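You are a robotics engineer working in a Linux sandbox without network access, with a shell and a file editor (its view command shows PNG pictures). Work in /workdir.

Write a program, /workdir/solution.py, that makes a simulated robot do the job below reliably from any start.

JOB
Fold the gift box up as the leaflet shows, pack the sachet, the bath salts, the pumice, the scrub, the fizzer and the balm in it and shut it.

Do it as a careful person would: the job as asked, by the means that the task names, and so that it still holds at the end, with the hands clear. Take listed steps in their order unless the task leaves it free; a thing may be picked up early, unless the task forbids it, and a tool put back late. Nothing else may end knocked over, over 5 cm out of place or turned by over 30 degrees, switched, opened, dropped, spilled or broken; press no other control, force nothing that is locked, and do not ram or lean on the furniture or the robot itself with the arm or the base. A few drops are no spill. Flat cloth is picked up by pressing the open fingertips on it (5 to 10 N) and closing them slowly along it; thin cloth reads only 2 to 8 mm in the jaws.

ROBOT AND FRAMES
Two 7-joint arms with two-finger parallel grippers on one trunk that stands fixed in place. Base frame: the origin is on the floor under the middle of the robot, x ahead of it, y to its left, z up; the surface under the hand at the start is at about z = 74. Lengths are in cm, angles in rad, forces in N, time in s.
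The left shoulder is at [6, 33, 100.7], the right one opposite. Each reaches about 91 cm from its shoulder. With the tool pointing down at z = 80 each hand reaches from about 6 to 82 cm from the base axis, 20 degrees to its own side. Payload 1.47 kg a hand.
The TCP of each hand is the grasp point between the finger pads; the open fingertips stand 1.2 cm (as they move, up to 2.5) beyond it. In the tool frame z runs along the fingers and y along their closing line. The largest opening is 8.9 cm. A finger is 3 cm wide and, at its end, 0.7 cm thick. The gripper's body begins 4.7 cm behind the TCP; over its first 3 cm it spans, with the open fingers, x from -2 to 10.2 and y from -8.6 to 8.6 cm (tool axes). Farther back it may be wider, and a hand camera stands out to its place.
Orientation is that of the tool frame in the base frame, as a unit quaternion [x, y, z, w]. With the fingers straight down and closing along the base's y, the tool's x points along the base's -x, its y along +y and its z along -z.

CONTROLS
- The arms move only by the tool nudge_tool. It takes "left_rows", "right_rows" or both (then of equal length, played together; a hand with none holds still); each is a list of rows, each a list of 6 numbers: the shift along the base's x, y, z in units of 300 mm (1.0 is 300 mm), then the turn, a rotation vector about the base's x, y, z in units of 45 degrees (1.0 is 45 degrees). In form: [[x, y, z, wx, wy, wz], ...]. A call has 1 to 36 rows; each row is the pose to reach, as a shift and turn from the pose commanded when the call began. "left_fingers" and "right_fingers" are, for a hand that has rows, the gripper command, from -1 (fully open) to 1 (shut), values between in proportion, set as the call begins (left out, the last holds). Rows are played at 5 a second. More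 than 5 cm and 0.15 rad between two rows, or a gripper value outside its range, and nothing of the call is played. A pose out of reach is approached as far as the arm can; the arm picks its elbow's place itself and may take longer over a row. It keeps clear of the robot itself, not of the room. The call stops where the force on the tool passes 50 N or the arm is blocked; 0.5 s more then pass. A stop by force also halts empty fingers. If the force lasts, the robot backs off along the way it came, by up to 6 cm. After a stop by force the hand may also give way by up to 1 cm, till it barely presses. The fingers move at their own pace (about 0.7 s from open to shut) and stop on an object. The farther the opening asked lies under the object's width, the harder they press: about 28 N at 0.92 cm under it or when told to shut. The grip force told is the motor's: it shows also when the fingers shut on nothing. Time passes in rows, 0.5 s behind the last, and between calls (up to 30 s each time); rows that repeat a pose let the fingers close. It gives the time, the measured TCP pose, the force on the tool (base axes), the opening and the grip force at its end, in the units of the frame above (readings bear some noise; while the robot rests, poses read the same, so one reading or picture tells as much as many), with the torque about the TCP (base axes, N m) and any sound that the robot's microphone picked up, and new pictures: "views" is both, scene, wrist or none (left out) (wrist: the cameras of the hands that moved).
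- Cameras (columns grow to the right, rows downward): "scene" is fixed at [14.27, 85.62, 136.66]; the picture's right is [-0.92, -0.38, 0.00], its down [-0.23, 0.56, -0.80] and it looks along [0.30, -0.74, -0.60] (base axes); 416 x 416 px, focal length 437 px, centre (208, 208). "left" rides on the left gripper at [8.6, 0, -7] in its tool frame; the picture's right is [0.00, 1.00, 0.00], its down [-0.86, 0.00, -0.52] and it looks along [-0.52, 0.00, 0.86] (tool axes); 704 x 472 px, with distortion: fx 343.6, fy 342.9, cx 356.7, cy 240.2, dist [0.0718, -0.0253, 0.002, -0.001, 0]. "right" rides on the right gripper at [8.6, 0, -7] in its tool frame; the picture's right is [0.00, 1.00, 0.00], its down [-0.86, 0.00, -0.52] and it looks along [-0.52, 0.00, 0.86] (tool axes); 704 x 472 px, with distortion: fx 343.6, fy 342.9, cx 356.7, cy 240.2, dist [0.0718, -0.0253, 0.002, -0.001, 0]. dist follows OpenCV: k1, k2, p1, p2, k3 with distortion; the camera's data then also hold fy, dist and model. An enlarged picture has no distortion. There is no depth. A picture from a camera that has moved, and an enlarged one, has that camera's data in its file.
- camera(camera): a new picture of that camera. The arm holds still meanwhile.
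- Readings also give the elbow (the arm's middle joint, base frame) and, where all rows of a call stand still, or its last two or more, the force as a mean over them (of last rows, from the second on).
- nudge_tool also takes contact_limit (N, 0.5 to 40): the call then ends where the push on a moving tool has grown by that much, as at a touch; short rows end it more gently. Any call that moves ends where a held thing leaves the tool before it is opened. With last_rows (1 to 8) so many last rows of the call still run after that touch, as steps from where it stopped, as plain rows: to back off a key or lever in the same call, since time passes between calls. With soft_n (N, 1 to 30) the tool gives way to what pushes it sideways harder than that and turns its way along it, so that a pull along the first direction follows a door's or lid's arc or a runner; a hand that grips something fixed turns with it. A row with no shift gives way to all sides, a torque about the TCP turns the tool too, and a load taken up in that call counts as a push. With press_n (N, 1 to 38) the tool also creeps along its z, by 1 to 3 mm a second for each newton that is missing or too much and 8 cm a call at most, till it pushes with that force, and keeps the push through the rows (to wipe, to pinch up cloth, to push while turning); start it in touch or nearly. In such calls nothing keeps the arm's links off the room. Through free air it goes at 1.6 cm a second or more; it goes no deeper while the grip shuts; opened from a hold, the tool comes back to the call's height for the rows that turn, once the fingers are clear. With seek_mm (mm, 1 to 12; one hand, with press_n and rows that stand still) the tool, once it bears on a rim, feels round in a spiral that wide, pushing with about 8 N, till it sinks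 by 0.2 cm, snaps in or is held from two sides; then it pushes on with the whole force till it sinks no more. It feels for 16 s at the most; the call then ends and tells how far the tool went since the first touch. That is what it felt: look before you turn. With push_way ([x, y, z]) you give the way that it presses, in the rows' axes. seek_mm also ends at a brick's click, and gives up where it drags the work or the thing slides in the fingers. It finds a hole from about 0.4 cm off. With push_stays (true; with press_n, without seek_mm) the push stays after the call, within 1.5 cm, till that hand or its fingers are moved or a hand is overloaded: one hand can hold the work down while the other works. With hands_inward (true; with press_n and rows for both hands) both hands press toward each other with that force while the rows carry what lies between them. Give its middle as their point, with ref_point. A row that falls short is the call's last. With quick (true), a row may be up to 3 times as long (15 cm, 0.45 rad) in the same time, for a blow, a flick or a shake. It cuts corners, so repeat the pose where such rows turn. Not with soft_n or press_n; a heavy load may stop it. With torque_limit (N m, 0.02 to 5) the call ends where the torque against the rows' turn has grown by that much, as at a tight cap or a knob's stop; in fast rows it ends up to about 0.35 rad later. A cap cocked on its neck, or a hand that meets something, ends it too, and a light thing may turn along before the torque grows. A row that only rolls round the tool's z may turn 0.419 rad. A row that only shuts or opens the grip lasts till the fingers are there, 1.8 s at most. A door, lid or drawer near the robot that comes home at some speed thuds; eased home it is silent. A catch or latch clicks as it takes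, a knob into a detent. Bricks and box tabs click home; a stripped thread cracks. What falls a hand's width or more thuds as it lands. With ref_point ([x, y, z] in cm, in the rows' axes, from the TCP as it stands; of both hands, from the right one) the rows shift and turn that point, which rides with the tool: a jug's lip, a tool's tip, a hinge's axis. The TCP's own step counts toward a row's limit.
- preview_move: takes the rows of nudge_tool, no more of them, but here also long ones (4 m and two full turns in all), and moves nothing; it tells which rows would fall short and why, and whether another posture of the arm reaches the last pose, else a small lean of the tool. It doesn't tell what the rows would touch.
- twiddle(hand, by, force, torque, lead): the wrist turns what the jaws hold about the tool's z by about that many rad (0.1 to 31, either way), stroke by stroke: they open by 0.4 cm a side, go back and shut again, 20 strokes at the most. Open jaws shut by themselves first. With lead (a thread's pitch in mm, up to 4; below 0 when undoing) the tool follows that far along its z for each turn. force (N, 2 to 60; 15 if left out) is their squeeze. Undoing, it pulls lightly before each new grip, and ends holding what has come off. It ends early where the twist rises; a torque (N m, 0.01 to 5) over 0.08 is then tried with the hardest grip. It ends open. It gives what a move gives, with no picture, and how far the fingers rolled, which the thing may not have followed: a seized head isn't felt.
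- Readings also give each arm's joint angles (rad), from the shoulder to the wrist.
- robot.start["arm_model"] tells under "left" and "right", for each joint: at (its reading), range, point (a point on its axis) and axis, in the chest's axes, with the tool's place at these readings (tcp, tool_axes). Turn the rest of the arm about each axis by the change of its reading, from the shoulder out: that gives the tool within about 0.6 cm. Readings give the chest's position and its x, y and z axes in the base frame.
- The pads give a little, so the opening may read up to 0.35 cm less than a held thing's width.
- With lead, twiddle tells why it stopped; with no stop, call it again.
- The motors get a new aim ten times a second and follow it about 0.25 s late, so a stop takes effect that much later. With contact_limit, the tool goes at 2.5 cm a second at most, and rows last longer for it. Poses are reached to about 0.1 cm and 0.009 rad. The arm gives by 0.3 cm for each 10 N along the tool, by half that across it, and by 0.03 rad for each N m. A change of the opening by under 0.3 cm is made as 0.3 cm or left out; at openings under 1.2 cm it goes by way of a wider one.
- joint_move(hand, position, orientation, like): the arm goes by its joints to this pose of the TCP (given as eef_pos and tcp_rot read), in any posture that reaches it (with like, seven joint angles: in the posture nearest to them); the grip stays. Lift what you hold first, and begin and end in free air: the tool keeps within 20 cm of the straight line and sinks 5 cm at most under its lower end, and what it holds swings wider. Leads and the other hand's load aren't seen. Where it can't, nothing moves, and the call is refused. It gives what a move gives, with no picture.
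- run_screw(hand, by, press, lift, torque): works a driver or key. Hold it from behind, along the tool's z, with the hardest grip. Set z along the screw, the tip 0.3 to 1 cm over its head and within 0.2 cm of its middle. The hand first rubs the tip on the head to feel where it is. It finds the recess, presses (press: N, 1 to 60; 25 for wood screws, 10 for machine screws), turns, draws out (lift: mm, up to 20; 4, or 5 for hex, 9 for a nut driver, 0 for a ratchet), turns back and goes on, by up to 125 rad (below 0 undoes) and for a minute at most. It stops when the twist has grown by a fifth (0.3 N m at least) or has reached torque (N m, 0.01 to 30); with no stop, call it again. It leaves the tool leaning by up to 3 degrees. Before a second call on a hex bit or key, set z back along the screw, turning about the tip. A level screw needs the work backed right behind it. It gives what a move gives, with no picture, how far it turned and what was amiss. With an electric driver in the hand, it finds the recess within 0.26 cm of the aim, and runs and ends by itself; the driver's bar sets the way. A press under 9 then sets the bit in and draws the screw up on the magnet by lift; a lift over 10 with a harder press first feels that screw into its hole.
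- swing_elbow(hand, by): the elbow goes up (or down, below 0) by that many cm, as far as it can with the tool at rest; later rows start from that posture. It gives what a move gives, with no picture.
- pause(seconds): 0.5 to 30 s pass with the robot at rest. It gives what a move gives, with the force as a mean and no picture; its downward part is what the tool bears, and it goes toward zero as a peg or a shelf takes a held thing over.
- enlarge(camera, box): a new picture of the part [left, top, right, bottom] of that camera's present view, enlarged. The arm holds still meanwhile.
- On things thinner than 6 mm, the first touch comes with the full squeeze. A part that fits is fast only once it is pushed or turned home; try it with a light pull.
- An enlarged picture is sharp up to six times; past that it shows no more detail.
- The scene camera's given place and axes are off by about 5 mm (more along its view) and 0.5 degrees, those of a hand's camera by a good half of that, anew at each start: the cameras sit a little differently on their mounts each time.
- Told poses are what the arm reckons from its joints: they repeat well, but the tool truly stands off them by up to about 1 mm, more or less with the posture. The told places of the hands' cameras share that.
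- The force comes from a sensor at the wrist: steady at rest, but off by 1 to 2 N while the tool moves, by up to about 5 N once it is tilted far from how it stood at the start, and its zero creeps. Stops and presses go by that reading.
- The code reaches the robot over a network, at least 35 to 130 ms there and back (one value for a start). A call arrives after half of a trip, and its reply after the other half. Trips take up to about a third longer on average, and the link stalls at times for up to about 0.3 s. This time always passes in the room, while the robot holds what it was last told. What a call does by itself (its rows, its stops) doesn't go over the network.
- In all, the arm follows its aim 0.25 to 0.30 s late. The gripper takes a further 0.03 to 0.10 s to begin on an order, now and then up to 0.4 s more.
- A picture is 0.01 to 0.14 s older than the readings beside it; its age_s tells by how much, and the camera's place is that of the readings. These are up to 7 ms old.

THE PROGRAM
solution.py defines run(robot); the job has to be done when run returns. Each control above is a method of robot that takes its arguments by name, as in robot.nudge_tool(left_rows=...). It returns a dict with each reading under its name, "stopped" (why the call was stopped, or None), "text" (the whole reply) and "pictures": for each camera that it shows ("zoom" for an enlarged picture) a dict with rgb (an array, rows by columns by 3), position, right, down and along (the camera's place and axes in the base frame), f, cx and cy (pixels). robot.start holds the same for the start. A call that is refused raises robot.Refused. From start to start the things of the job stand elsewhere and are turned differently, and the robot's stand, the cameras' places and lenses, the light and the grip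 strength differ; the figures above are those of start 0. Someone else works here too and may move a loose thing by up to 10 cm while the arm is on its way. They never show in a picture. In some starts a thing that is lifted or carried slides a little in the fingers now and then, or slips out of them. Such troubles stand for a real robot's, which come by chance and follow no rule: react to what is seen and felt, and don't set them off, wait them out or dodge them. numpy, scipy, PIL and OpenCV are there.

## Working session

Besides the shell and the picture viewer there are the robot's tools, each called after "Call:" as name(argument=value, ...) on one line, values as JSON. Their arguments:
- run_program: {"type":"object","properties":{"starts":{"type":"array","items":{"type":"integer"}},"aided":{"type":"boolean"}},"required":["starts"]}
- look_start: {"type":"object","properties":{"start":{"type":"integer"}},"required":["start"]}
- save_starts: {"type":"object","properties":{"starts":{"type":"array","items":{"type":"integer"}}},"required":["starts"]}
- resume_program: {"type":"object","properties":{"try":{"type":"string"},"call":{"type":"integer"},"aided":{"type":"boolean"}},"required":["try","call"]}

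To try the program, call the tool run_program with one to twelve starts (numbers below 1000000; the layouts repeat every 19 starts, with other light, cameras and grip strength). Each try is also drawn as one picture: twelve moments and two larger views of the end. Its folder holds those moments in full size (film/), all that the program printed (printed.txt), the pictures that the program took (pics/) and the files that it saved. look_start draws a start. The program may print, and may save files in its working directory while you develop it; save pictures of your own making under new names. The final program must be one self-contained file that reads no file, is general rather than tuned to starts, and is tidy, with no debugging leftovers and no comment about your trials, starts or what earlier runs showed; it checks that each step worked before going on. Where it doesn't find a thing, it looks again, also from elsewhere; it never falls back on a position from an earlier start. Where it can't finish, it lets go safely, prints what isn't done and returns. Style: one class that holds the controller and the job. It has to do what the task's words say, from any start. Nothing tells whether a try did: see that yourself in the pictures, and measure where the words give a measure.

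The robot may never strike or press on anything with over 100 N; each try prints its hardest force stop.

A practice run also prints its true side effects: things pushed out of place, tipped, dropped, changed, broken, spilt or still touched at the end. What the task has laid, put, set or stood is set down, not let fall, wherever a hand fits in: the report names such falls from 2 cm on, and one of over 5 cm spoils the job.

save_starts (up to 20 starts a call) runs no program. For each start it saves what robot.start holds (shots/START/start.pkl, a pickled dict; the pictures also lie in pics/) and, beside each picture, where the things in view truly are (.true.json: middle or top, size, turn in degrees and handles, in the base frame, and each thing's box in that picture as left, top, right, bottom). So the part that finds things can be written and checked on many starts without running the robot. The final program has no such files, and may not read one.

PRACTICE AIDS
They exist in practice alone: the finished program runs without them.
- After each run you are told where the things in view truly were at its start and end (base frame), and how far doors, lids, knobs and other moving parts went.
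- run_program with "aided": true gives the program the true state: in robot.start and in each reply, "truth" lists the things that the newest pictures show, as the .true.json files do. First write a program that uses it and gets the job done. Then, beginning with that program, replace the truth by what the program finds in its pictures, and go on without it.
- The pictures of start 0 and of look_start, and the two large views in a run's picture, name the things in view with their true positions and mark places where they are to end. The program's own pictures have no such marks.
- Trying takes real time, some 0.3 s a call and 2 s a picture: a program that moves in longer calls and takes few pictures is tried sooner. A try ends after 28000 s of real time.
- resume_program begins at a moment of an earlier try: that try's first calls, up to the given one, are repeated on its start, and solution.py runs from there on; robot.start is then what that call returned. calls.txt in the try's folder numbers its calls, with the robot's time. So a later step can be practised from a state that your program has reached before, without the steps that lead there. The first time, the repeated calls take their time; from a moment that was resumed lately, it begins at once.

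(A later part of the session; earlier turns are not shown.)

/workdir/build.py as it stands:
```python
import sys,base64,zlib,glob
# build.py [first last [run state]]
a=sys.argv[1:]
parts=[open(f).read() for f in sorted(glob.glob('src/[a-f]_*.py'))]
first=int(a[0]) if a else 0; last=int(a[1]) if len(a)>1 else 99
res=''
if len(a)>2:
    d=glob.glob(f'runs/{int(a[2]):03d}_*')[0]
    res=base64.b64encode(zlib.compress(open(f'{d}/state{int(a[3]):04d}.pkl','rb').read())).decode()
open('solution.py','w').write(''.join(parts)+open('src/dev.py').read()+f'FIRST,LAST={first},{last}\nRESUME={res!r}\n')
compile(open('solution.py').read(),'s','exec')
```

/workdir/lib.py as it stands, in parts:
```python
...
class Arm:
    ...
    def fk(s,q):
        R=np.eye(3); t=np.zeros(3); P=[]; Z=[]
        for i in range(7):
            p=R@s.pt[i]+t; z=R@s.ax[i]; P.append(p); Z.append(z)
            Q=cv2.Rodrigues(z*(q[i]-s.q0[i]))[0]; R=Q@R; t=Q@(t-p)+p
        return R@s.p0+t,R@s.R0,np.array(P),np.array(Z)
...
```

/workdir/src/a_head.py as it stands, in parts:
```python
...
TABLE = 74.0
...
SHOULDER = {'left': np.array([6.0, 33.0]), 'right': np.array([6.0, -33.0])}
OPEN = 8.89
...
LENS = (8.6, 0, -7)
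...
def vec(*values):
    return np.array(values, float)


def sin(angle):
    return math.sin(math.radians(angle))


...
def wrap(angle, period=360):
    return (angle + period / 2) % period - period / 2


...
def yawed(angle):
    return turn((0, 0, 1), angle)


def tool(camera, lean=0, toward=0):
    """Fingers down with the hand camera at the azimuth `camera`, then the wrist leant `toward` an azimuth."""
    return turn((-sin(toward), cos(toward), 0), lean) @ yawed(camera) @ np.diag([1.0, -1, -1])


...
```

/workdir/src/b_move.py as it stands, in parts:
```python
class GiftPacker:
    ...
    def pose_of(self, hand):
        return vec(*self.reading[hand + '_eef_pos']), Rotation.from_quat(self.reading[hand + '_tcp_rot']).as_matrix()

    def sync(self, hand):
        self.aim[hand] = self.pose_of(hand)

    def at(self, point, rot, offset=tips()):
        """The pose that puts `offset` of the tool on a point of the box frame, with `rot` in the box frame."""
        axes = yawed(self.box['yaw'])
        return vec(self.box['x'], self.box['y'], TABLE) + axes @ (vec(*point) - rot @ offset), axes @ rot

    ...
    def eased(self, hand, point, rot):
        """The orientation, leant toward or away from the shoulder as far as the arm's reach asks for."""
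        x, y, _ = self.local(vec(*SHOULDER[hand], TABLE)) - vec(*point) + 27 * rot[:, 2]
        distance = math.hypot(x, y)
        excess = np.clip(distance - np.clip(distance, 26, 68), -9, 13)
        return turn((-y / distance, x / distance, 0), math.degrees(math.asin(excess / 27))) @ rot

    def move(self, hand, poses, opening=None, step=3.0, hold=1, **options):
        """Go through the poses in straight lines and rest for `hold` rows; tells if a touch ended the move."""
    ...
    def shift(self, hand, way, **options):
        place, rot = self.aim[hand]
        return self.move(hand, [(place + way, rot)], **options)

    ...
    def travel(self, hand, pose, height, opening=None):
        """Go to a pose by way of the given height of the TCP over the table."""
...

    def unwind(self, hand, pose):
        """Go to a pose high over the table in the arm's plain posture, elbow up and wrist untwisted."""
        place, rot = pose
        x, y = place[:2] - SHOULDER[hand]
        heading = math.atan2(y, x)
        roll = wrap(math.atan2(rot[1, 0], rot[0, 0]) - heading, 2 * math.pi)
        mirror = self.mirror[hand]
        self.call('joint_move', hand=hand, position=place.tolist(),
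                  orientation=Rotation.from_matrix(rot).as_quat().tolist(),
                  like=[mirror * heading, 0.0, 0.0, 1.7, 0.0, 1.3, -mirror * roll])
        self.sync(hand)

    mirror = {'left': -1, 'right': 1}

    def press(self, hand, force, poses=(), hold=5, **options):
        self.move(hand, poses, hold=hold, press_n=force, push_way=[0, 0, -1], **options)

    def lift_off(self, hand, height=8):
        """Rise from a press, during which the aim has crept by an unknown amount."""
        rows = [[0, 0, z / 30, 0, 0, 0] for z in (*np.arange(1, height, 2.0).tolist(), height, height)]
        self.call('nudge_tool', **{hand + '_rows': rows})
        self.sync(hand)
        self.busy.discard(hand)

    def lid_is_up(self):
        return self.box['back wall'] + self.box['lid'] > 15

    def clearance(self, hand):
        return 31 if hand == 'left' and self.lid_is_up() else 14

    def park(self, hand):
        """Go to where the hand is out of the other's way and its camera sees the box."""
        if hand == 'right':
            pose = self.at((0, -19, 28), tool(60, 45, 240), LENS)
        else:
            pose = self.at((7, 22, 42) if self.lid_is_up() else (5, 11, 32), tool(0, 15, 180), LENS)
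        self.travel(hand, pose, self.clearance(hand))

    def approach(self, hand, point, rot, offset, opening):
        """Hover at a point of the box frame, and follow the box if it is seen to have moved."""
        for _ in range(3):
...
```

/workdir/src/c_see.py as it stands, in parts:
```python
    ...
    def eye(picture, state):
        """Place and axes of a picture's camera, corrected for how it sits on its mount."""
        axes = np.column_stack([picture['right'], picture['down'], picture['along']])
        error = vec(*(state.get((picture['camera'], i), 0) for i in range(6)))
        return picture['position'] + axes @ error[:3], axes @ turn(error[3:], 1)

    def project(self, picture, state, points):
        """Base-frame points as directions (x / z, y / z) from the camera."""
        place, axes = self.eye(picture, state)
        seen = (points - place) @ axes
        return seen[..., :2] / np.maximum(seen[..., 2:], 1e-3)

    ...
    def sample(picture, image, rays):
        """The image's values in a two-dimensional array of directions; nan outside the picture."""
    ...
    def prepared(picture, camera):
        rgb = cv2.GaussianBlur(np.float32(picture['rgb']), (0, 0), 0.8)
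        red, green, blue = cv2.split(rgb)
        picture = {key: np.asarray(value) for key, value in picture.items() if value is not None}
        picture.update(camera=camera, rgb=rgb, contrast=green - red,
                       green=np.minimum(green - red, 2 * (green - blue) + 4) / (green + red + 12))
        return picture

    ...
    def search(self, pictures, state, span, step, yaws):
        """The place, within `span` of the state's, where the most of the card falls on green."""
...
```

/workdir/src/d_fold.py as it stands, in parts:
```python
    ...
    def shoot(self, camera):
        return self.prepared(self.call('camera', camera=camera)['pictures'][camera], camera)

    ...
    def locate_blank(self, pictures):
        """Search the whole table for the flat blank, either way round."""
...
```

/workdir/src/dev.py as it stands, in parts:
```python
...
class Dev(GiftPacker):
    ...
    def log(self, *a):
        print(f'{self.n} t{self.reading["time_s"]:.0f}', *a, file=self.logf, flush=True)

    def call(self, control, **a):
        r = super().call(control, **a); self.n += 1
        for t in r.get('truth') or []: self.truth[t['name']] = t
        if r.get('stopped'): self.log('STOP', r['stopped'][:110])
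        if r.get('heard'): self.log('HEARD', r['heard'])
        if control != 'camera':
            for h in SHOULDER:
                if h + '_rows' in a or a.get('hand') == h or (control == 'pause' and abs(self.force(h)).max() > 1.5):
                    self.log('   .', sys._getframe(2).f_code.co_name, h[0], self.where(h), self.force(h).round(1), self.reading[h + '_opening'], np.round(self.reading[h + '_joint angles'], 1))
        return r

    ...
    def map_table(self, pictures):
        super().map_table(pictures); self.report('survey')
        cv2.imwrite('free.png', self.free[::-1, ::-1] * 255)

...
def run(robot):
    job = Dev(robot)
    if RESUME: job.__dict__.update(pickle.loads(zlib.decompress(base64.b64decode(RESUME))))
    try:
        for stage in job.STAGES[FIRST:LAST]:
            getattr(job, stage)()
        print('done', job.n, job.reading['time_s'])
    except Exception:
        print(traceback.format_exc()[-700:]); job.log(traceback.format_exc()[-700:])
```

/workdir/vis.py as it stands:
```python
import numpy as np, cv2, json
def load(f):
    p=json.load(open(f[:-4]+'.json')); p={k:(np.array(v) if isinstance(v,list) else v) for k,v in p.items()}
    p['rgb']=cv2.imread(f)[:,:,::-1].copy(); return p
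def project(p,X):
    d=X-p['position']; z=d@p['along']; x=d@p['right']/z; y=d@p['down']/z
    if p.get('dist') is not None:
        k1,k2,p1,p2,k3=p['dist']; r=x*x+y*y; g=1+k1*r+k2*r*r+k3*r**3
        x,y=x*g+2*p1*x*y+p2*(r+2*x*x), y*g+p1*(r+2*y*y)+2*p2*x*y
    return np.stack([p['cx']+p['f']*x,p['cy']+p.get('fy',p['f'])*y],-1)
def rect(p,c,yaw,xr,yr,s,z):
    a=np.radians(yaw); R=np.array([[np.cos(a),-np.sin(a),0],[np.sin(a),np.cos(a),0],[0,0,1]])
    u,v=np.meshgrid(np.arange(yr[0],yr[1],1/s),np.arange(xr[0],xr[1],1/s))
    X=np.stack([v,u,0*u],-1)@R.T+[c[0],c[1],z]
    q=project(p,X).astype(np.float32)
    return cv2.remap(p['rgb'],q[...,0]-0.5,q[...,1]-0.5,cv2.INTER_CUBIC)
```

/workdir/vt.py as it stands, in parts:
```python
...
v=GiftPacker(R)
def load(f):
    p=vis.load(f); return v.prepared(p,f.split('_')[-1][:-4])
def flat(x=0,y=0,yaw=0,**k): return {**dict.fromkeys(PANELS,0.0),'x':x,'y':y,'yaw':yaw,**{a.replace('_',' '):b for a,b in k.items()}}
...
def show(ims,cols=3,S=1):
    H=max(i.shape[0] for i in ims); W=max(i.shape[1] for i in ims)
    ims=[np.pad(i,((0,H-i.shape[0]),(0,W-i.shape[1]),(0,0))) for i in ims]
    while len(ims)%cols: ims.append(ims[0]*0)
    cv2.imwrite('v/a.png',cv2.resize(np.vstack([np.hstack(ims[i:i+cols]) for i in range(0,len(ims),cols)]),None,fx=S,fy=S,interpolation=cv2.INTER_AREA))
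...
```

View /workdir/v/a.png

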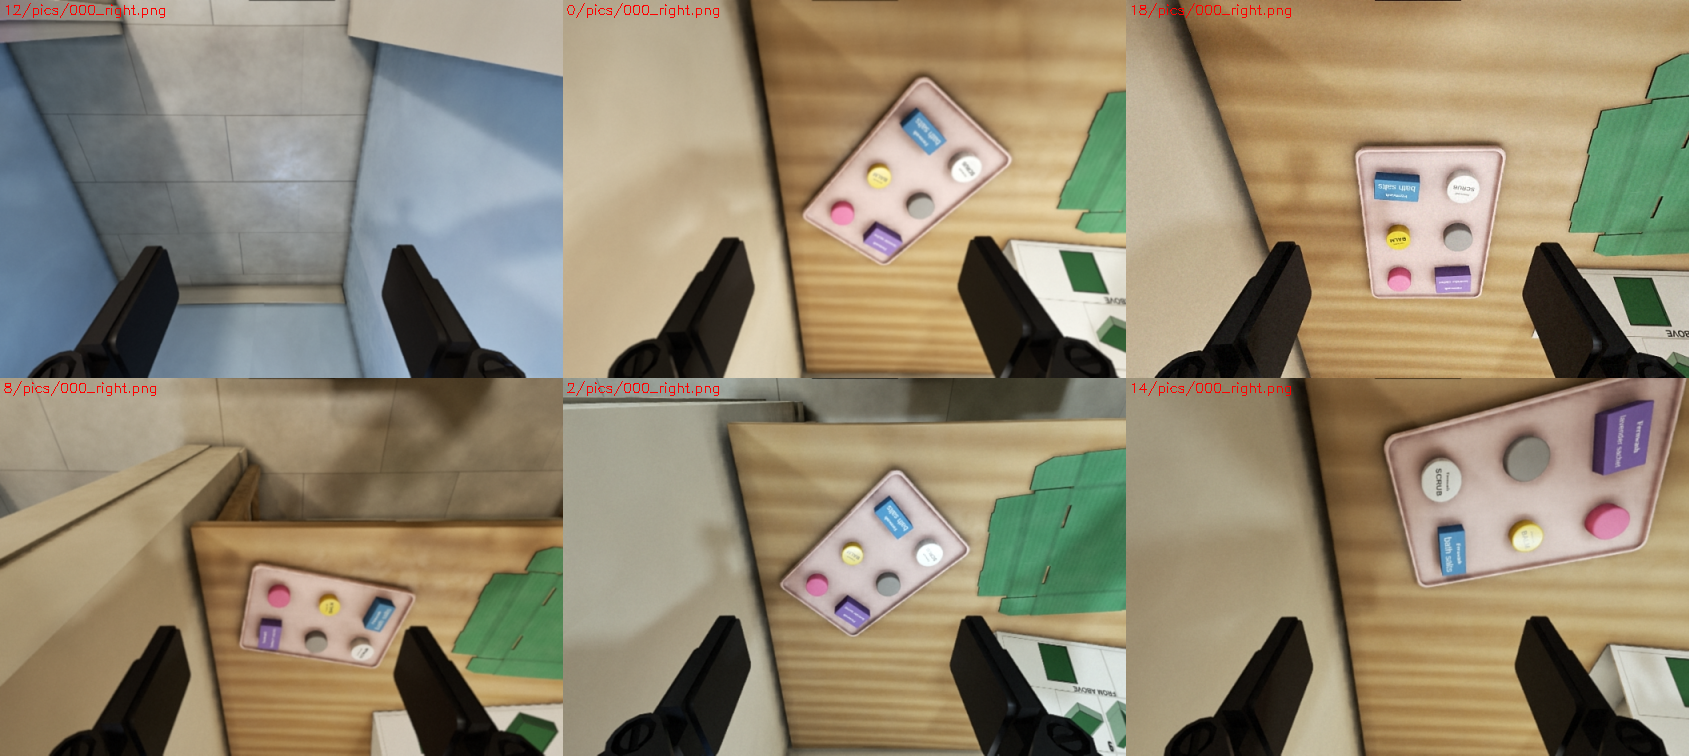

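```bash
cd /workdir && cat > ed.py <<'E'
import re,glob
def sub(old,new,count=1):
    hits=[f for f in sorted(glob.glob('src/*.py')) if old in open(f).read()]
    assert len(hits)==1,(old[:60],hits)
    s=open(hits[0]).read(); assert count==0 or s.count(old)==count,(old[:60],s.count(old))
    open(hits[0],'w').write(s.replace(old,new))
def method(text):
    "replace methods of the same name (not in dev.py)"
    for block in re.split(r'\n(?=    def |    @static)',text.strip('\n')):
        name=re.search(r'def (\w+)\(',block).group(1)
        for f in sorted(glob.glob('src/[a-f]_*.py')):
            s=open(f).read(); m=re.search(r'^    def '+name+r'\(.*?(?=^\n    [^ ]|\Z)',s,re.S|re.M)
            if m:
                open(f,'w').write(s[:m.start()]+block.rstrip('\n')+'\n'+s[m.end():]); last=name; break
        else:
            for f in sorted(glob.glob('src/[a-f]_*.py')):
                s=open(f).read(); m=re.search(r'^    def '+last+r'\(.*?(?=^\n    [^ ]|\Z)',s,re.S|re.M)
                if m: open(f,'w').write(s[:m.end()].rstrip('\n')+'\n\n'+block.rstrip('\n')+'\n'+s[m.end():]); last=name; break
def drop(name):
    for f in sorted(glob.glob('src/[a-f]_*.py')):
        s=open(f).read(); m=re.search(r'^    def '+name+r'\(.*?(?=^\n    [^ ]|\Z)\n?',s,re.S|re.M)
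        if m: open(f,'w').write(s[:m.start()]+s[m.end():]); return
    raise KeyError(name)
E
python3 - <<'E'
from ed import *
sub("""    mirror = {'left': -1, 'right': 1}

""","")
method('''
    def unwind(self, hand, pose):
        """Go to a pose high over the table with the wrist untwisted.

        The left elbow is kept up; the right one is kept inward, away from the wall at that end of the table.
        """
        place, rot = pose
        x, y = place[:2] - SHOULDER[hand]
        heading = math.atan2(y, x)
        roll = wrap(math.atan2(rot[1, 0], rot[0, 0]) - heading, 2 * math.pi)
        like = {'left': [-heading, 0.0, 0.0, 1.7, 0.0, 1.3, roll],
                'right': [heading + 1.0, 0.8, -1.3, 1.8, 0.7, 1.3, -roll - 0.6]}[hand]
        self.call('joint_move', hand=hand, position=place.tolist(),
                  orientation=Rotation.from_matrix(rot).as_quat().tolist(), like=like)
        self.sync(hand)

    def swing_in_right(self):
        """Bring the right hand round toward the middle; from out beside the robot, by way of its shoulder."""
        (place, rot), axis = self.aim['right'], vec(*SHOULDER['right'], 0)
        x, y, z = place - axis
        if y < -0.6 * abs(x):
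            self.move('right', [(axis + (0, 0.9 * y, z + 6), rot), (axis + (0, -8, 126), rot)], 0)
            x, y, z = self.aim['right'][0] - axis
        spins = [yawed(angle) for angle in np.arange(0, 35 - math.degrees(math.atan2(y, x)), 7)]
        self.move('right', [(axis + spin @ (x, y, z), spin @ rot) for spin in spins])
        if z > 120:
            self.shift('right', vec(22, 20, -16))

    def lift_off(self, hand, height=8):
        """Rise from a press, during which the aim has crept by an unknown amount."""
        top = self.pose_of(hand)[0][2] + height
        self.call('nudge_tool', **{hand + '_rows': [[0, 0, z / 30, 0, 0, 0] for z in (1, 2.5, 4, 4, 4)]})
        self.sync(hand)
        self.shift(hand, vec(0, 0, top - self.aim[hand][0][2]))
        self.busy.discard(hand)

    def parking(self, hand):
        """Where a hand is out of the other's way and its camera sees the box."""
        if hand == 'right':
            return self.at((15, -20, 28), self.eased(hand, (6, -19, 18), tool(0, 8, -90)), LENS)
        return self.at((7, 22, 42) if self.lid_is_up() else (5, 11, 32), tool(0, 15, 180), LENS)
''') if False else None
E
python3 - <<'E'
from ed import *
method('''
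    def unwind(self, hand, pose):
        """Go to a pose high over the table with the wrist untwisted.

        The left elbow is kept up; the right one is kept inward, away from the wall at that end of the table.
        """
        place, rot = pose
        x, y = place[:2] - SHOULDER[hand]
        heading = math.atan2(y, x)
        roll = wrap(math.atan2(rot[1, 0], rot[0, 0]) - heading, 2 * math.pi)
        like = {'left': [-heading, 0.0, 0.0, 1.7, 0.0, 1.3, roll],
                'right': [heading + 1.0, 0.8, -1.3, 1.8, 0.7, 1.3, -roll - 0.6]}[hand]
        self.call('joint_move', hand=hand, position=place.tolist(),
                  orientation=Rotation.from_matrix(rot).as_quat().tolist(), like=like)
        self.sync(hand)

    def swing_in_right(self):
        """Bring the right hand round toward the middle; from out beside the robot, by way of its shoulder."""
        (place, rot), axis = self.aim['right'], vec(*SHOULDER['right'], 0)
        x, y, z = place - axis
        if y < -0.6 * abs(x):
            self.move('right', [(axis + (0, 0.9 * y, z + 6), rot), (axis + (0, -8, 126), rot)], 0)
            x, y, z = self.aim['right'][0] - axis
        spins = [yawed(angle) for angle in np.arange(0, 35 - math.degrees(math.atan2(y, x)), 7)]
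        self.move('right', [(axis + spin @ (x, y, z), spin @ rot) for spin in spins])
        if z > 120:
            self.shift('right', vec(22, 20, -16))

    def lift_off(self, hand, height=8):
        """Rise from a press, during which the aim has crept by an unknown amount."""
        top = self.pose_of(hand)[0][2] + height
        self.call('nudge_tool', **{hand + '_rows': [[0, 0, z / 30, 0, 0, 0] for z in (1, 2.5, 4, 4, 4)]})
        self.sync(hand)
        self.shift(hand, vec(0, 0, top - self.aim[hand][0][2]))
        self.busy.discard(hand)

    def park(self, hand):
        self.travel(hand, self.parking(hand), self.clearance(hand))

    def parking(self, hand):
        """Where a hand is out of the other's way and its camera sees the box."""
        if hand == 'right':
            return self.at((15, -20, 28), self.eased(hand, (6, -19, 18), tool(0, 8, -90)), LENS)
        return self.at((7, 22, 42) if self.lid_is_up() else (5, 11, 32), tool(0, 15, 180), LENS)

    def survey(self):
        pictures = [self.prepared(picture, camera) for camera, picture in self.robot.start['pictures'].items()]
        self.locate_blank(pictures)
        x, y = self.box['x'], self.box['y']
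        views = [(vec(x + dx, y + dy, TABLE + 50) - rot @ LENS, rot)
                 for dx, dy, rot in ((2, 16, tool(0, 31, 180)), (6, 0, tool(-20, 31, 160)), (6, 12, tool(30, 25, 210)))]
        self.unwind('left', views[0])
        self.swing_in_right()
        self.unwind('right', (vec(46, -10, TABLE + 28), tool(0)))
        pictures = [self.shoot('right')]
        for pose in views:
            self.move('left', [pose], OPEN)
            pictures.append(self.shoot('left'))
        if not self.locate_blank(pictures):
            raise RuntimeError('the blank is not in sight')
        self.map_table(pictures)
''')
sub("np.round(self.reading[h + '_joint angles'], 1))","np.round(self.reading[h + '_joint angles'], 1), *([np.round(self.reading['right_elbow'][1])] if h == 'right' else []))")
sub("print(traceback.format_exc()[-700:]); job.log(traceback.format_exc()[-700:])","tb = traceback.extract_tb(sys.exc_info()[2]); m = ' > '.join(f.name for f in tb) + ' ' + repr(sys.exc_info()[1])[:200]; print(m); job.log(m)")
E
cat > lg.sh <<'E'
#!/bin/bash
# lg.sh run [all] : show a run's log without (or with) the move lines
for d in $(ls -d runs/$(printf %03d $1)_*); do echo "## $d"; if [ -z "$2" ]; then grep -v '    \.' $d/log.txt; else awk -v a=$2 -v b=${3:-9999} '$1>=a && $1<=b' $d/log.txt; fi | sed -E 's/\[ +/[/g; s/ +/ /g' | cut -c1-190; done
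E
chmod +x lg.sh; python3 build.py 0 4
```

```text
(no output)
```

Call:
run_program(starts=[18], aided=true)

```text
start 18: the program ran to its end; ended at 53 s after 33 calls; force stops 0; side effects: none; picture: runs/049_start18/film.png
truly, at the start (base frame, cm): gift box middle [42.1, 22.1, 74.1], turned 5.0 degrees; sachet middle [61.7, -12.1, 75.6], turned -85.0 degrees; gift box inside top [42.1, 22.3, 74.3], turned 5.0 degrees; bath salts middle [44.2, -20.8, 75.7], turned -94.0 degrees; pumice middle [52.9, -12.0, 75.5], turned -89.0 degrees; scrub middle [44.1, -12.2, 75.6], turned -97.0 degrees; fizzer middle [61.8, -20.8, 75.6], turned -89.0 degrees; balm middle [53.0, -20.8, 75.4], turned -79.0 degrees; gift box front wall middle [43.1, 11.6, 74.1], turned to -0.0 degrees (shut 90.0, open 0.0); gift box wall top middle [43.3, 8.9, 74.1], turned to -0.0 degrees (shut 90.0, open 0.0); gift box left side middle [30.1, 21.0, 74.1], turned to 0.0 degrees (shut 90.0, open 0.0); gift box right side middle [54.1, 23.2, 74.1], turned to 0.0 degrees (shut 90.0, open 0.0); gift box inner wall middle [43.6, 6.2, 74.1], turned to 0.0 degrees (shut 90.0, open 0.0); gift box back wall middle [41.1, 32.7, 74.1], turned to -0.0 degrees (shut 90.0, open 0.0); gift box left front ear middle [31.1, 10.3, 74.1], turned to -0.0 degrees (shut 90.0, open 0.0); gift box right front ear middle [55.1, 12.5, 74.1], turned to -0.0 degrees (shut 90.0, open 0.0)
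truly, at the end (base frame, cm): gift box middle [41.9, 20.9, 74.2], turned 2.0 degrees; sachet middle [61.7, -12.1, 75.6], turned -85.0 degrees; gift box inside top [41.9, 21.0, 74.3], turned 2.0 degrees; bath salts middle [44.2, -20.8, 75.7], turned -94.0 degrees; pumice middle [52.9, -12.0, 75.5], turned -89.0 degrees; scrub middle [44.1, -12.2, 75.6], turned -97.0 degrees; fizzer middle [61.8, -20.8, 75.6], turned -89.0 degrees; balm middle [53.0, -20.8, 75.4], turned -79.0 degrees; gift box back wall middle [41.5, 31.4, 74.2], turned to -0.0 degrees (shut 90.0, open 0.0); gift box left back ear middle [29.5, 31.0, 74.2], turned to 0.0 degrees (shut 90.0, open 0.0); gift box lid middle [41.1, 41.5, 74.1], turned to 0.0 degrees (shut 90.0, open 0.0); gift box right back ear middle [53.5, 31.8, 74.2], turned to 0.0 degrees (shut 90.0, open 0.0); gift box left lid wing middle [30.1, 41.4, 74.2], turned to 0.0 degrees (shut 90.0, open 0.0); gift box left side middle [29.8, 20.5, 74.2], turned to 0.0 degrees (shut 90.0, open 0.0); gift box right lid wing middle [52.2, 42.2, 74.2], turned to 0.0 degrees (shut 90.0, open 0.0); gift box right side middle [53.9, 21.3, 74.2], turned to 0.0 degrees (shut 90.0, open 0.0)
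truly, parts that move: gift box front wall turns from 90 (shut) to 0 (open) degrees: -0 at the start, -0 to -0 on the way, 0 at the end; gift box wall top turns from 90 (shut) to 0 (open) degrees: -0 at the start, -0 to -0 on the way, -0 at the end; gift box left side turns from 90 (shut) to 0 (open) degrees: 0 at the start, 0 to 0 on the way, 0 at the end; gift box right side turns from 90 (shut) to 0 (open) degrees: 0 at the start, 0 to 0 on the way, 0 at the end; gift box inner wall turns from 90 (shut) to 0 (open) degrees: 0 at the start, 0 to 0 on the way, -0 at the end; gift box back wall turns from 90 (shut) to 0 (open) degrees: -0 at the start, -0 to -0 on the way, -0 at the end; gift box left front ear turns from 90 (shut) to 0 (open) degrees: -0 at the start, -0 to -0 on the way, 0 at the end; gift box right front ear turns from 90 (shut) to 0 (open) degrees: -0 at the start, -0 to -0 on the way, -0 at the end
laying the blank square: stopped in row 4 (right hand): the arm was blocked (forearm on something outside); the commanded pose is now the measured one
run > prepare > ensure > ensure > inspect > park > travel > move RuntimeError('stopped in row 5 (right hand): the arm was blocked (forearm on something outside); the commanded pose is now the measured one')
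```

```bash
cd /workdir && ./lg.sh 49
```

```text
## runs/049_start18
3 t9 STOP stopped (right hand): the arm was blocked (forearm on something outside); the commanded pose is now the measur
10 t15 survey 41.76 21.74 5.3 e(-0.3 -0.4 0.3)
10 t15 spot [41. 20.]
10 t15 == laying the blank square
13 t22 look0 l 79/95 41.70 21.78 5.3 e(-0.4 -0.3 0.3)
18 t30 STOP stopped in row 3 (left hand): the held thing left the tool; the commanded pose is now the measured one
22 t36 STOP stopped in row 4 (right hand): the arm was blocked (forearm on something outside); the commanded pose is now t
33 t53 STOP stopped in row 5 (right hand): the arm was blocked (forearm on something outside); the commanded pose is now t
33 t53 run > prepare > ensure > ensure > inspect > park > travel > move RuntimeError('stopped in row 5 (right hand): the arm was blocked (forearm on something outside); the commanded pose is
```

```bash
cd /workdir && ./lg.sh 49 0 23; cat runs/049_start18/calls.txt | head -12
```

```text
## runs/049_start18
1 t6 . survey l [0.93 16.01 37.51] [0.2 0.1 1. ] 8.88 [-0.2 -0.8 -0. 2.4 0.1 1. -0.2]
2 t7 . swing_in_right r [-13.35 -36.7 23.93] [-0.3 0.1 0.2] 8.88 [1.1 -0.6 -0.4 2.4 -0.3 1.3 -2.4] -46.0
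3 t9 STOP stopped (right hand): the arm was blocked (forearm on something outside); the commanded pose is now the measur
3 t9 . survey r [-14.51 -36.2 23.42] [0.1 0.5 0.3] 8.88 [1.2 -0.6 -0.5 2.4 -0.2 1.3 -2.3] -46.0
5 t10 . survey l [0.94 16. 37.52] [0.4 0.8 1.1] 8.88 [-0.2 -0.8 -0. 2.4 0.1 1. -0.2]
7 t12 . survey l [3.76 0.42 37.42] [0.2 0.2 1.2] 8.88 [0. -0.7 0.1 2.3 0.2 0.9 -0.3]
9 t15 . survey l [3.64 9.82 37.79] [0.1 0.2 0.8] 8.88 [-0.4 -0.7 0.4 2.2 0. 1.2 0.5]
10 t15 survey 41.76 21.74 5.3 e(-0.3 -0.4 0.3)
10 t15 spot [41. 20.]
10 t15 == laying the blank square
11 t20 . travel l [0.06 4.97 11.53] [0.5 -0. 0.2] 8.01 [-0.2 -0.3 0.4 2.6 0.1 0.8 0.2]
12 t22 . travel l [-0.01 4.91 9.04] [0.1 -0.3 0.3] 8.01 [-0.2 -0.2 0.4 2.6 0.1 0.7 0.2]
13 t22 look0 l 79/95 41.70 21.78 5.3 e(-0.4 -0.3 0.3)
14 t24 . hold l [0.05 4.97 -0.36] [-0. -0.3 0. ] 8.01 [-0.2 0.1 0.4 2.7 -0.1 0.4 0.3]
15 t25 . press l [0.05 4.95 -0.66] [-3. 0.3 7.9] 8.12 [-0.2 0.1 0.4 2.7 -0.1 0.4 0.4]
16 t27 . press l [0.07 4.93 -0.66] [-4.3 0.7 11.4] 8.12 [-0.2 0.1 0.4 2.6 -0.1 0.4 0.4]
17 t29 . press l [0.26 5.16 -0.69] [-0.8 4.3 12. ] 8.15 [-0.2 0.1 0.4 2.6 -0.2 0.4 0.4]
18 t30 STOP stopped in row 3 (left hand): the held thing left the tool; the commanded pose is now the measured one
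18 t30 . lay_blank l [-0.03 4.94 2.07] [0. -0.1 0.1] 7.92 [-0.2 0. 0.5 2.7 -0. 0.5 0.2]
19 t32 . shift l [-0.06 4.86 7.33] [-0.1 0.1 -0.2] 7.92 [-0.2 -0.2 0.4 2.6 0.1 0.7 0.1]
20 t33 . travel l [-0.91 10.98 20.66] [0.1 0. 0.7] 7.92 [-0.2 -0.7 0.2 2.7 0.2 0.9 -0.1]
21 t34 . travel l [-0.9 10.98 20.66] [0.1 0.1 0.6] 7.92 [-0.2 -0.7 0.2 2.7 0.2 0.9 -0.1]
22 t36 STOP stopped in row 4 (right hand): the arm was blocked (forearm on something outside); the commanded pose is now t
22 t36 . travel r [-10.31 -34.46 23.43] [0.2 0.2 0.4] 8.88 [1.2 -0.6 -0.4 2.5 -0.2 1.3 -2.4] -46.0
23 t38 . jaws l [-0.9 10.97 20.65] [0.1 0.2 0.6] 8.88 [-0.2 -0.7 0.2 2.7 0.2 0.9 -0.1]
1 5.6 s joint_move
2 7.0 s nudge_tool
3 9.0 s joint_move
4 9.1 s camera
5 10.2 s nudge_tool
6 10.2 s camera
7 12.3 s nudge_tool
8 12.4 s camera
9 14.6 s nudge_tool
10 14.7 s camera
11 20.5 s nudge_tool
12 21.5 s nudge_tool
```

```bash
cd /workdir && cat > t3.py <<'E'
from vt import *
ims=[]
for s in range(19):
    xs,ys=np.meshgrid(np.arange(70,0,-0.33),np.arange(0,-65,-0.33),indexing='ij'); X=np.dstack([xs,ys,xs*0+74])
    p=load(f'shots/{s}/pics/000_{"right" if s!=12 else "scene"}.png'); im=np.uint8(np.nan_to_num(v.sample(p,p['rgb'],v.project(p,flat(),X))))[:,:,::-1].copy()
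    for g in range(10,70,10): cv2.line(im,(int(g/0.33),0),(int(g/0.33),300),(255,0,0) if g!=40 else (0,0,255),1); cv2.line(im,(0,int(g/0.33)),(300,int(g/0.33)),(255,0,0) if g!=50 else (0,0,255),1)
    d=pickle.load(open(f'shots/{s}/start.pkl','rb'))
    P=lambda q:(int(-q[1]/0.33),int((70-q[0])/0.33))
    cv2.line(im,P(d['right_elbow']),P(d['right_eef_pos']),(0,255,0),2)
    cv2.putText(im,str(s),(3,14),0,0.55,(0,0,255),2); ims.append(np.pad(im,((2,2),(2,2),(0,0))))
show(ims,7,1.25)
E
python3 t3.py
```

```text
(no output)
```

View /workdir/v/a.png

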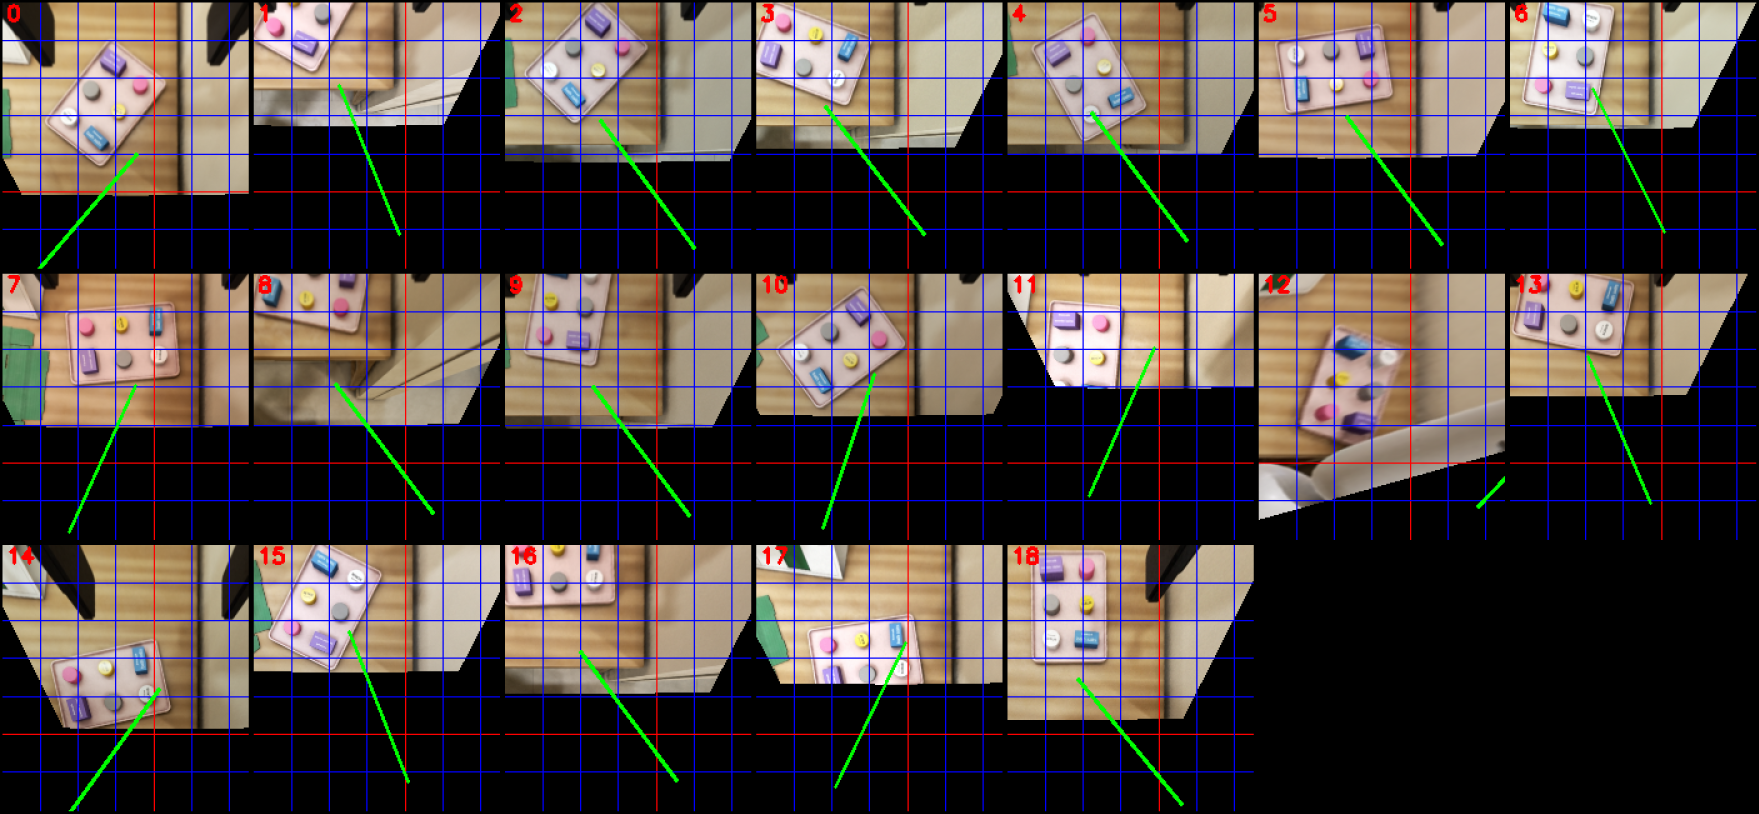

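```bash
cd /workdir && cat > t2.py <<'E'
from vt import *
ns={}; exec(open('lib.py').read(),ns); Arm=ns['Arm']; a=Arm(ns['START0'],'right')
edge=[18,42,28,38,33,27,38,22,42,33,28,17.5,21,35,18.7,33,38,22.5,23]
wy=[-47,-38,-42,-37,-47,-48,-38,-52,-37,-42,-42,-48,-43,-38,-52,-42,-37,-52,-42]
def nearest(p,R,like):
    q=np.array(like,float)
    for it in range(120):
        pp,RR,P,Z=a.fk(q); e=np.r_[(p-pp)/30,cv2.Rodrigues(R@RR.T)[0].ravel()]
        J=np.r_[np.cross(Z,pp-P).T/30,Z.T]; Ji=J.T@np.linalg.inv(J@J.T+1e-4*np.eye(6)); g=(like-q)*0.3*(it<100)
        d=Ji@e+g-Ji@(J@g); q=np.clip(q+d*min(1,0.3/(abs(d).max()+1e-9)),a.lim[:,0]+.05,a.lim[:,1]-.05)
    return q
def clear(q,s):
    p,R,P,Z=a.fk(q); side=Z[5]
    pts=[(P[3],6),(P[5],6),(P[6],6),(p+R@(9,0,-7),4),(p+R@(0,6,-5),3),(p+R@(0,-6,-5),3)]+[(P[3]+t*(P[5]-P[3])-side*6*np.sin(t*2.6),4) for t in (.2,.4,.6,.8,1)]
    return min(np.hypot(max(0,edge[s]-4-x[0]),max(0,x[1]-wy[s]))-r for x,r in pts)
if __name__=='__main__':
  for s in range(19):
    if s==12: continue
    d=pickle.load(open(f'shots/{s}/start.pkl','rb')); q0=vec(*d['right_joint angles']); out=[]
    p0,R0,_,_=a.fk(q0)
    for goal,cam in (((38,-5,104),-70),((38,-5,104),0),((34,0,106),0)):
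        h=math.atan2(goal[1]+33,goal[0]-6); roll=math.radians(cam)-h
        q1=nearest(vec(*goal),tool(cam),vec(h-2.0,-0.7,1.7,1.9,0.7,1.3,-roll-0.6))
        path=np.linspace(q0,q1,30); T=np.array([a.fk(q)[0] for q in path])
        u=(T[-1]-T[0])/np.linalg.norm(T[-1]-T[0]); dev=np.linalg.norm(np.cross(T-T[0],u),axis=1).max()
        out.append(f'c{min(clear(q,s) for q in path):.1f} dev{dev:.0f} z{T[:,2].min():.0f}')
    print(s,q0,f'{clear(q0,s):.1f}',out)
  print(q1)
E
python3 t2.py
```

```text
0 [-1.17 -1.13  0.58  2.44  0.53  1.74  2.34] 2.7 ['c2.7 dev5 z104', 'c2.7 dev5 z104', 'c2.7 dev6 z105']
1 [ 1.26 -0.25 -0.94  2.09 -0.22  1.21 -2.72] 1.1 ['c0.8 dev15 z100', 'c0.8 dev15 z100', 'c1.0 dev15 z100']
2 [ 1.31 -0.73 -0.72  2.13 -0.46  1.59 -2.43] -4.0 ['c-4.0 dev15 z104', 'c-4.0 dev15 z104', 'c-4.0 dev15 z106']
3 [ 1.47 -0.5  -0.84  2.   -0.36  1.5  -2.42] 0.6 ['c0.4 dev16 z104', 'c0.4 dev16 z104', 'c0.6 dev16 z106']
4 [ 1.38 -0.62 -0.78  2.07 -0.42  1.55 -2.42] 3.3 ['c3.2 dev16 z104', 'c3.2 dev16 z104', 'c3.3 dev16 z106']
5 [ 1.35 -0.67 -0.75  2.1  -0.44  1.56 -2.42] 0.3 ['c0.3 dev15 z104', 'c0.3 dev15 z104', 'c0.3 dev15 z106']
6 [ 1.43 -0.34 -1.05  2.14 -0.32  1.19 -2.62] -1.0 ['c-1.1 dev17 z99', 'c-1.1 dev17 z99', 'c-1.0 dev17 z99']
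7 [-1.08 -0.69  0.73  2.18  0.44  1.51  2.64] 8.0 ['c8.0 dev3 z104', 'c8.0 dev3 z104', 'c8.0 dev4 z106']
8 [ 1.37 -0.61 -0.79  2.13 -0.42  1.48 -2.42] 1.5 ['c1.5 dev16 z104', 'c1.5 dev16 z104', 'c1.5 dev16 z106']
9 [ 1.33 -0.67 -0.78  2.19 -0.45  1.48 -2.42] -1.7 ['c-1.7 dev16 z104', 'c-1.7 dev16 z104', 'c-1.7 dev16 z105']
10 [-1.12 -0.65  0.87  2.14  0.49  1.47  2.73] 1.8 ['c1.8 dev2 z104', 'c1.8 dev2 z104', 'c1.8 dev3 z105']
11 [-1.59 -0.46  1.28  2.05  0.46  1.27  2.65] 0.3 ['c0.3 dev4 z99', 'c0.3 dev4 z99', 'c0.3 dev5 z99']
13 [ 1.34 -0.21 -0.99  2.11 -0.19  1.15 -2.71] -0.7 ['c-1.4 dev15 z98', 'c-1.4 dev15 z98', 'c-1.2 dev15 z98']
14 [-0.95 -0.83  0.5   2.58  0.37  1.35  2.45] 1.6 ['c1.6 dev6 z99', 'c1.6 dev6 z99', 'c1.6 dev7 z99']
15 [ 1.2  -0.34 -0.89  2.09 -0.27  1.28 -2.72] -0.7 ['c-1.0 dev15 z102', 'c-1.0 dev15 z102', 'c-0.9 dev15 z102']
16 [ 1.41 -0.54 -0.8   2.03 -0.38  1.51 -2.44] 0.0 ['c-0.3 dev16 z104', 'c-0.3 dev16 z104', 'c-0.2 dev16 z106']
17 [-1.24 -0.51  0.83  2.01  0.37  1.5   2.63] 3.7 ['c3.7 dev4 z104', 'c3.7 dev4 z104', 'c3.7 dev5 z106']
18 [ 1.07 -0.62 -0.48  2.43 -0.29  1.29 -2.4 ] -0.8 ['c-0.8 dev11 z100', 'c-0.8 dev11 z100', 'c-0.8 dev11 z100']
[-0.75 -0.75  1.15  1.9   0.68  1.6   0.3 ]
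```

```bash
cd /workdir && python3 - <<'E'
from ed import *
sub("""[heading + 1.0, 0.8, -1.3, 1.8, 0.7, 1.3, -roll - 0.6]}[hand]
        self.call('joint_move', hand=hand, position=place.tolist(),
                  orientation=Rotation.from_matrix(rot).as_quat().tolist(), like=like)
        self.sync(hand)""","""[heading - 2.0, -0.7, 1.7, 1.9, 0.7, 1.3, -roll - 0.6]}[hand]
        for _ in range(3):
            stopped = self.call('joint_move', hand=hand, position=place.tolist(),
                                orientation=Rotation.from_matrix(rot).as_quat().tolist(), like=like)['stopped']
            self.sync(hand)
            if not stopped:
                return
            self.shift(hand, vec(-5, 4, 2))
        raise RuntimeError(stopped)""")
method('''
    def swing_in_right(self):
        """Bring the right hand to the table; from out beside the robot it comes in over its shoulder."""
        (place, rot), axis = self.aim['right'], vec(*SHOULDER['right'], 0)
        x, y, z = place - axis
        if y < -0.6 * abs(x):
            self.move('right', [(axis + (-2, 0.9 * y, z + 6), rot)], 0)
            self.move('right', [(axis + (-2, -12, 127), rot), (axis + (0, 7, 127), rot)])
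        self.unwind('right', (vec(40, -6, TABLE + 30), tool(0)))
''')
sub("""        self.unwind('right', (vec(46, -10, TABLE + 28), tool(0)))
""","")
E
python3 build.py 0 4
```

```text
(no output)
```

Call:
run_program(starts=[18], aided=true)

```text
start 18: the program ran to its end; ended at 506 s after 276 calls; force stops 0; side effects: none; picture: runs/050_start18/film.png
truly, at the start (base frame, cm): gift box middle [42.1, 22.1, 74.1], turned 5.0 degrees; sachet middle [61.7, -12.1, 75.6], turned -85.0 degrees; gift box inside top [42.1, 22.3, 74.3], turned 5.0 degrees; bath salts middle [44.2, -20.8, 75.7], turned -94.0 degrees; pumice middle [52.9, -12.0, 75.5], turned -89.0 degrees; scrub middle [44.1, -12.2, 75.6], turned -97.0 degrees; fizzer middle [61.8, -20.8, 75.6], turned -89.0 degrees; balm middle [53.0, -20.8, 75.4], turned -79.0 degrees; gift box front wall middle [43.1, 11.6, 74.1], turned to -0.0 degrees (shut 90.0, open 0.0); gift box wall top middle [43.3, 8.9, 74.1], turned to -0.0 degrees (shut 90.0, open 0.0); gift box left side middle [30.1, 21.0, 74.1], turned to 0.0 degrees (shut 90.0, open 0.0); gift box right side middle [54.1, 23.2, 74.1], turned to 0.0 degrees (shut 90.0, open 0.0); gift box inner wall middle [43.6, 6.2, 74.1], turned to 0.0 degrees (shut 90.0, open 0.0); gift box back wall middle [41.1, 32.7, 74.1], turned to -0.0 degrees (shut 90.0, open 0.0); gift box left front ear middle [31.1, 10.3, 74.1], turned to -0.0 degrees (shut 90.0, open 0.0); gift box right front ear middle [55.1, 12.5, 74.1], turned to -0.0 degrees (shut 90.0, open 0.0)
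truly, at the end (base frame, cm): gift box middle [44.7, 23.8, 74.3], turned -1.0 degrees; sachet middle [61.7, -12.1, 75.6], turned -85.0 degrees; gift box inside top [44.7, 24.0, 74.4], turned -1.0 degrees; bath salts middle [44.2, -20.8, 75.7], turned -94.0 degrees; pumice middle [52.9, -12.0, 75.5], turned -89.0 degrees; scrub middle [44.1, -12.2, 75.6], turned -97.0 degrees; gift box inner wall middle [44.6, 14.1, 78.9], turned to 57.9 degrees (shut 90.0, open 0.0); gift box wall top middle [44.6, 12.0, 77.6], turned to 56.8 degrees (shut 90.0, open 0.0); gift box left back ear middle [37.8, 31.3, 76.8], turned to 98.0 degrees (shut 90.0, open 0.0); gift box right back ear middle [51.9, 31.6, 77.0], turned to 88.0 degrees (shut 90.0, open 0.0); gift box right front ear middle [51.5, 15.5, 76.7], turned to 82.8 degrees (shut 90.0, open 0.0); gift box back wall middle [44.8, 34.4, 74.4], turned to -2.7 degrees (shut 90.0, open 0.0); gift box front wall middle [44.6, 13.8, 75.7], turned to 40.4 degrees (shut 90.0, open 0.0); gift box left side middle [35.1, 23.9, 76.7], turned to 90.1 degrees (shut 90.0, open 0.0); gift box right side middle [54.5, 23.7, 76.7], turned to 86.7 degrees (shut 90.0, open 0.0); gift box lid middle [44.9, 44.4, 74.2], turned to 1.3 degrees (shut 90.0, open 0.0)
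truly, parts that move: gift box front wall turns from 90 (shut) to 0 (open) degrees: -0 at the start, -0 to 90.5 on the way, 40.4 at the end; gift box wall top turns from 90 (shut) to 0 (open) degrees: -0 at the start, -0 to 98.5 on the way, 56.8 at the end; gift box left side turns from 90 (shut) to 0 (open) degrees: 0 at the start, 0 to 155.4 on the way, 90.1 at the end; gift box right side turns from 90 (shut) to 0 (open) degrees: 0 at the start, 0 to 145.8 on the way, 86.7 at the end; gift box inner wall turns from 90 (shut) to 0 (open) degrees: 0 at the start, 0 to 103.3 on the way, 57.9 at the end; gift box back wall turns from 90 (shut) to 0 (open) degrees: -0 at the start, -4.8 to -0 on the way, -2.7 at the end; gift box left front ear turns from 90 (shut) to 0 (open) degrees: -0 at the start, -61.5 to 144 on the way, 86.5 at the end; gift box right front ear turns from 90 (shut) to 0 (open) degrees: -0 at the start, -27 to 141.5 on the way, 82.8 at the end
the front wall: the inner wall has landed on an ear
the front wall: the inner wall has landed on an ear
run > fold_front > ensure > ensure TimeoutError('the front wall')
```

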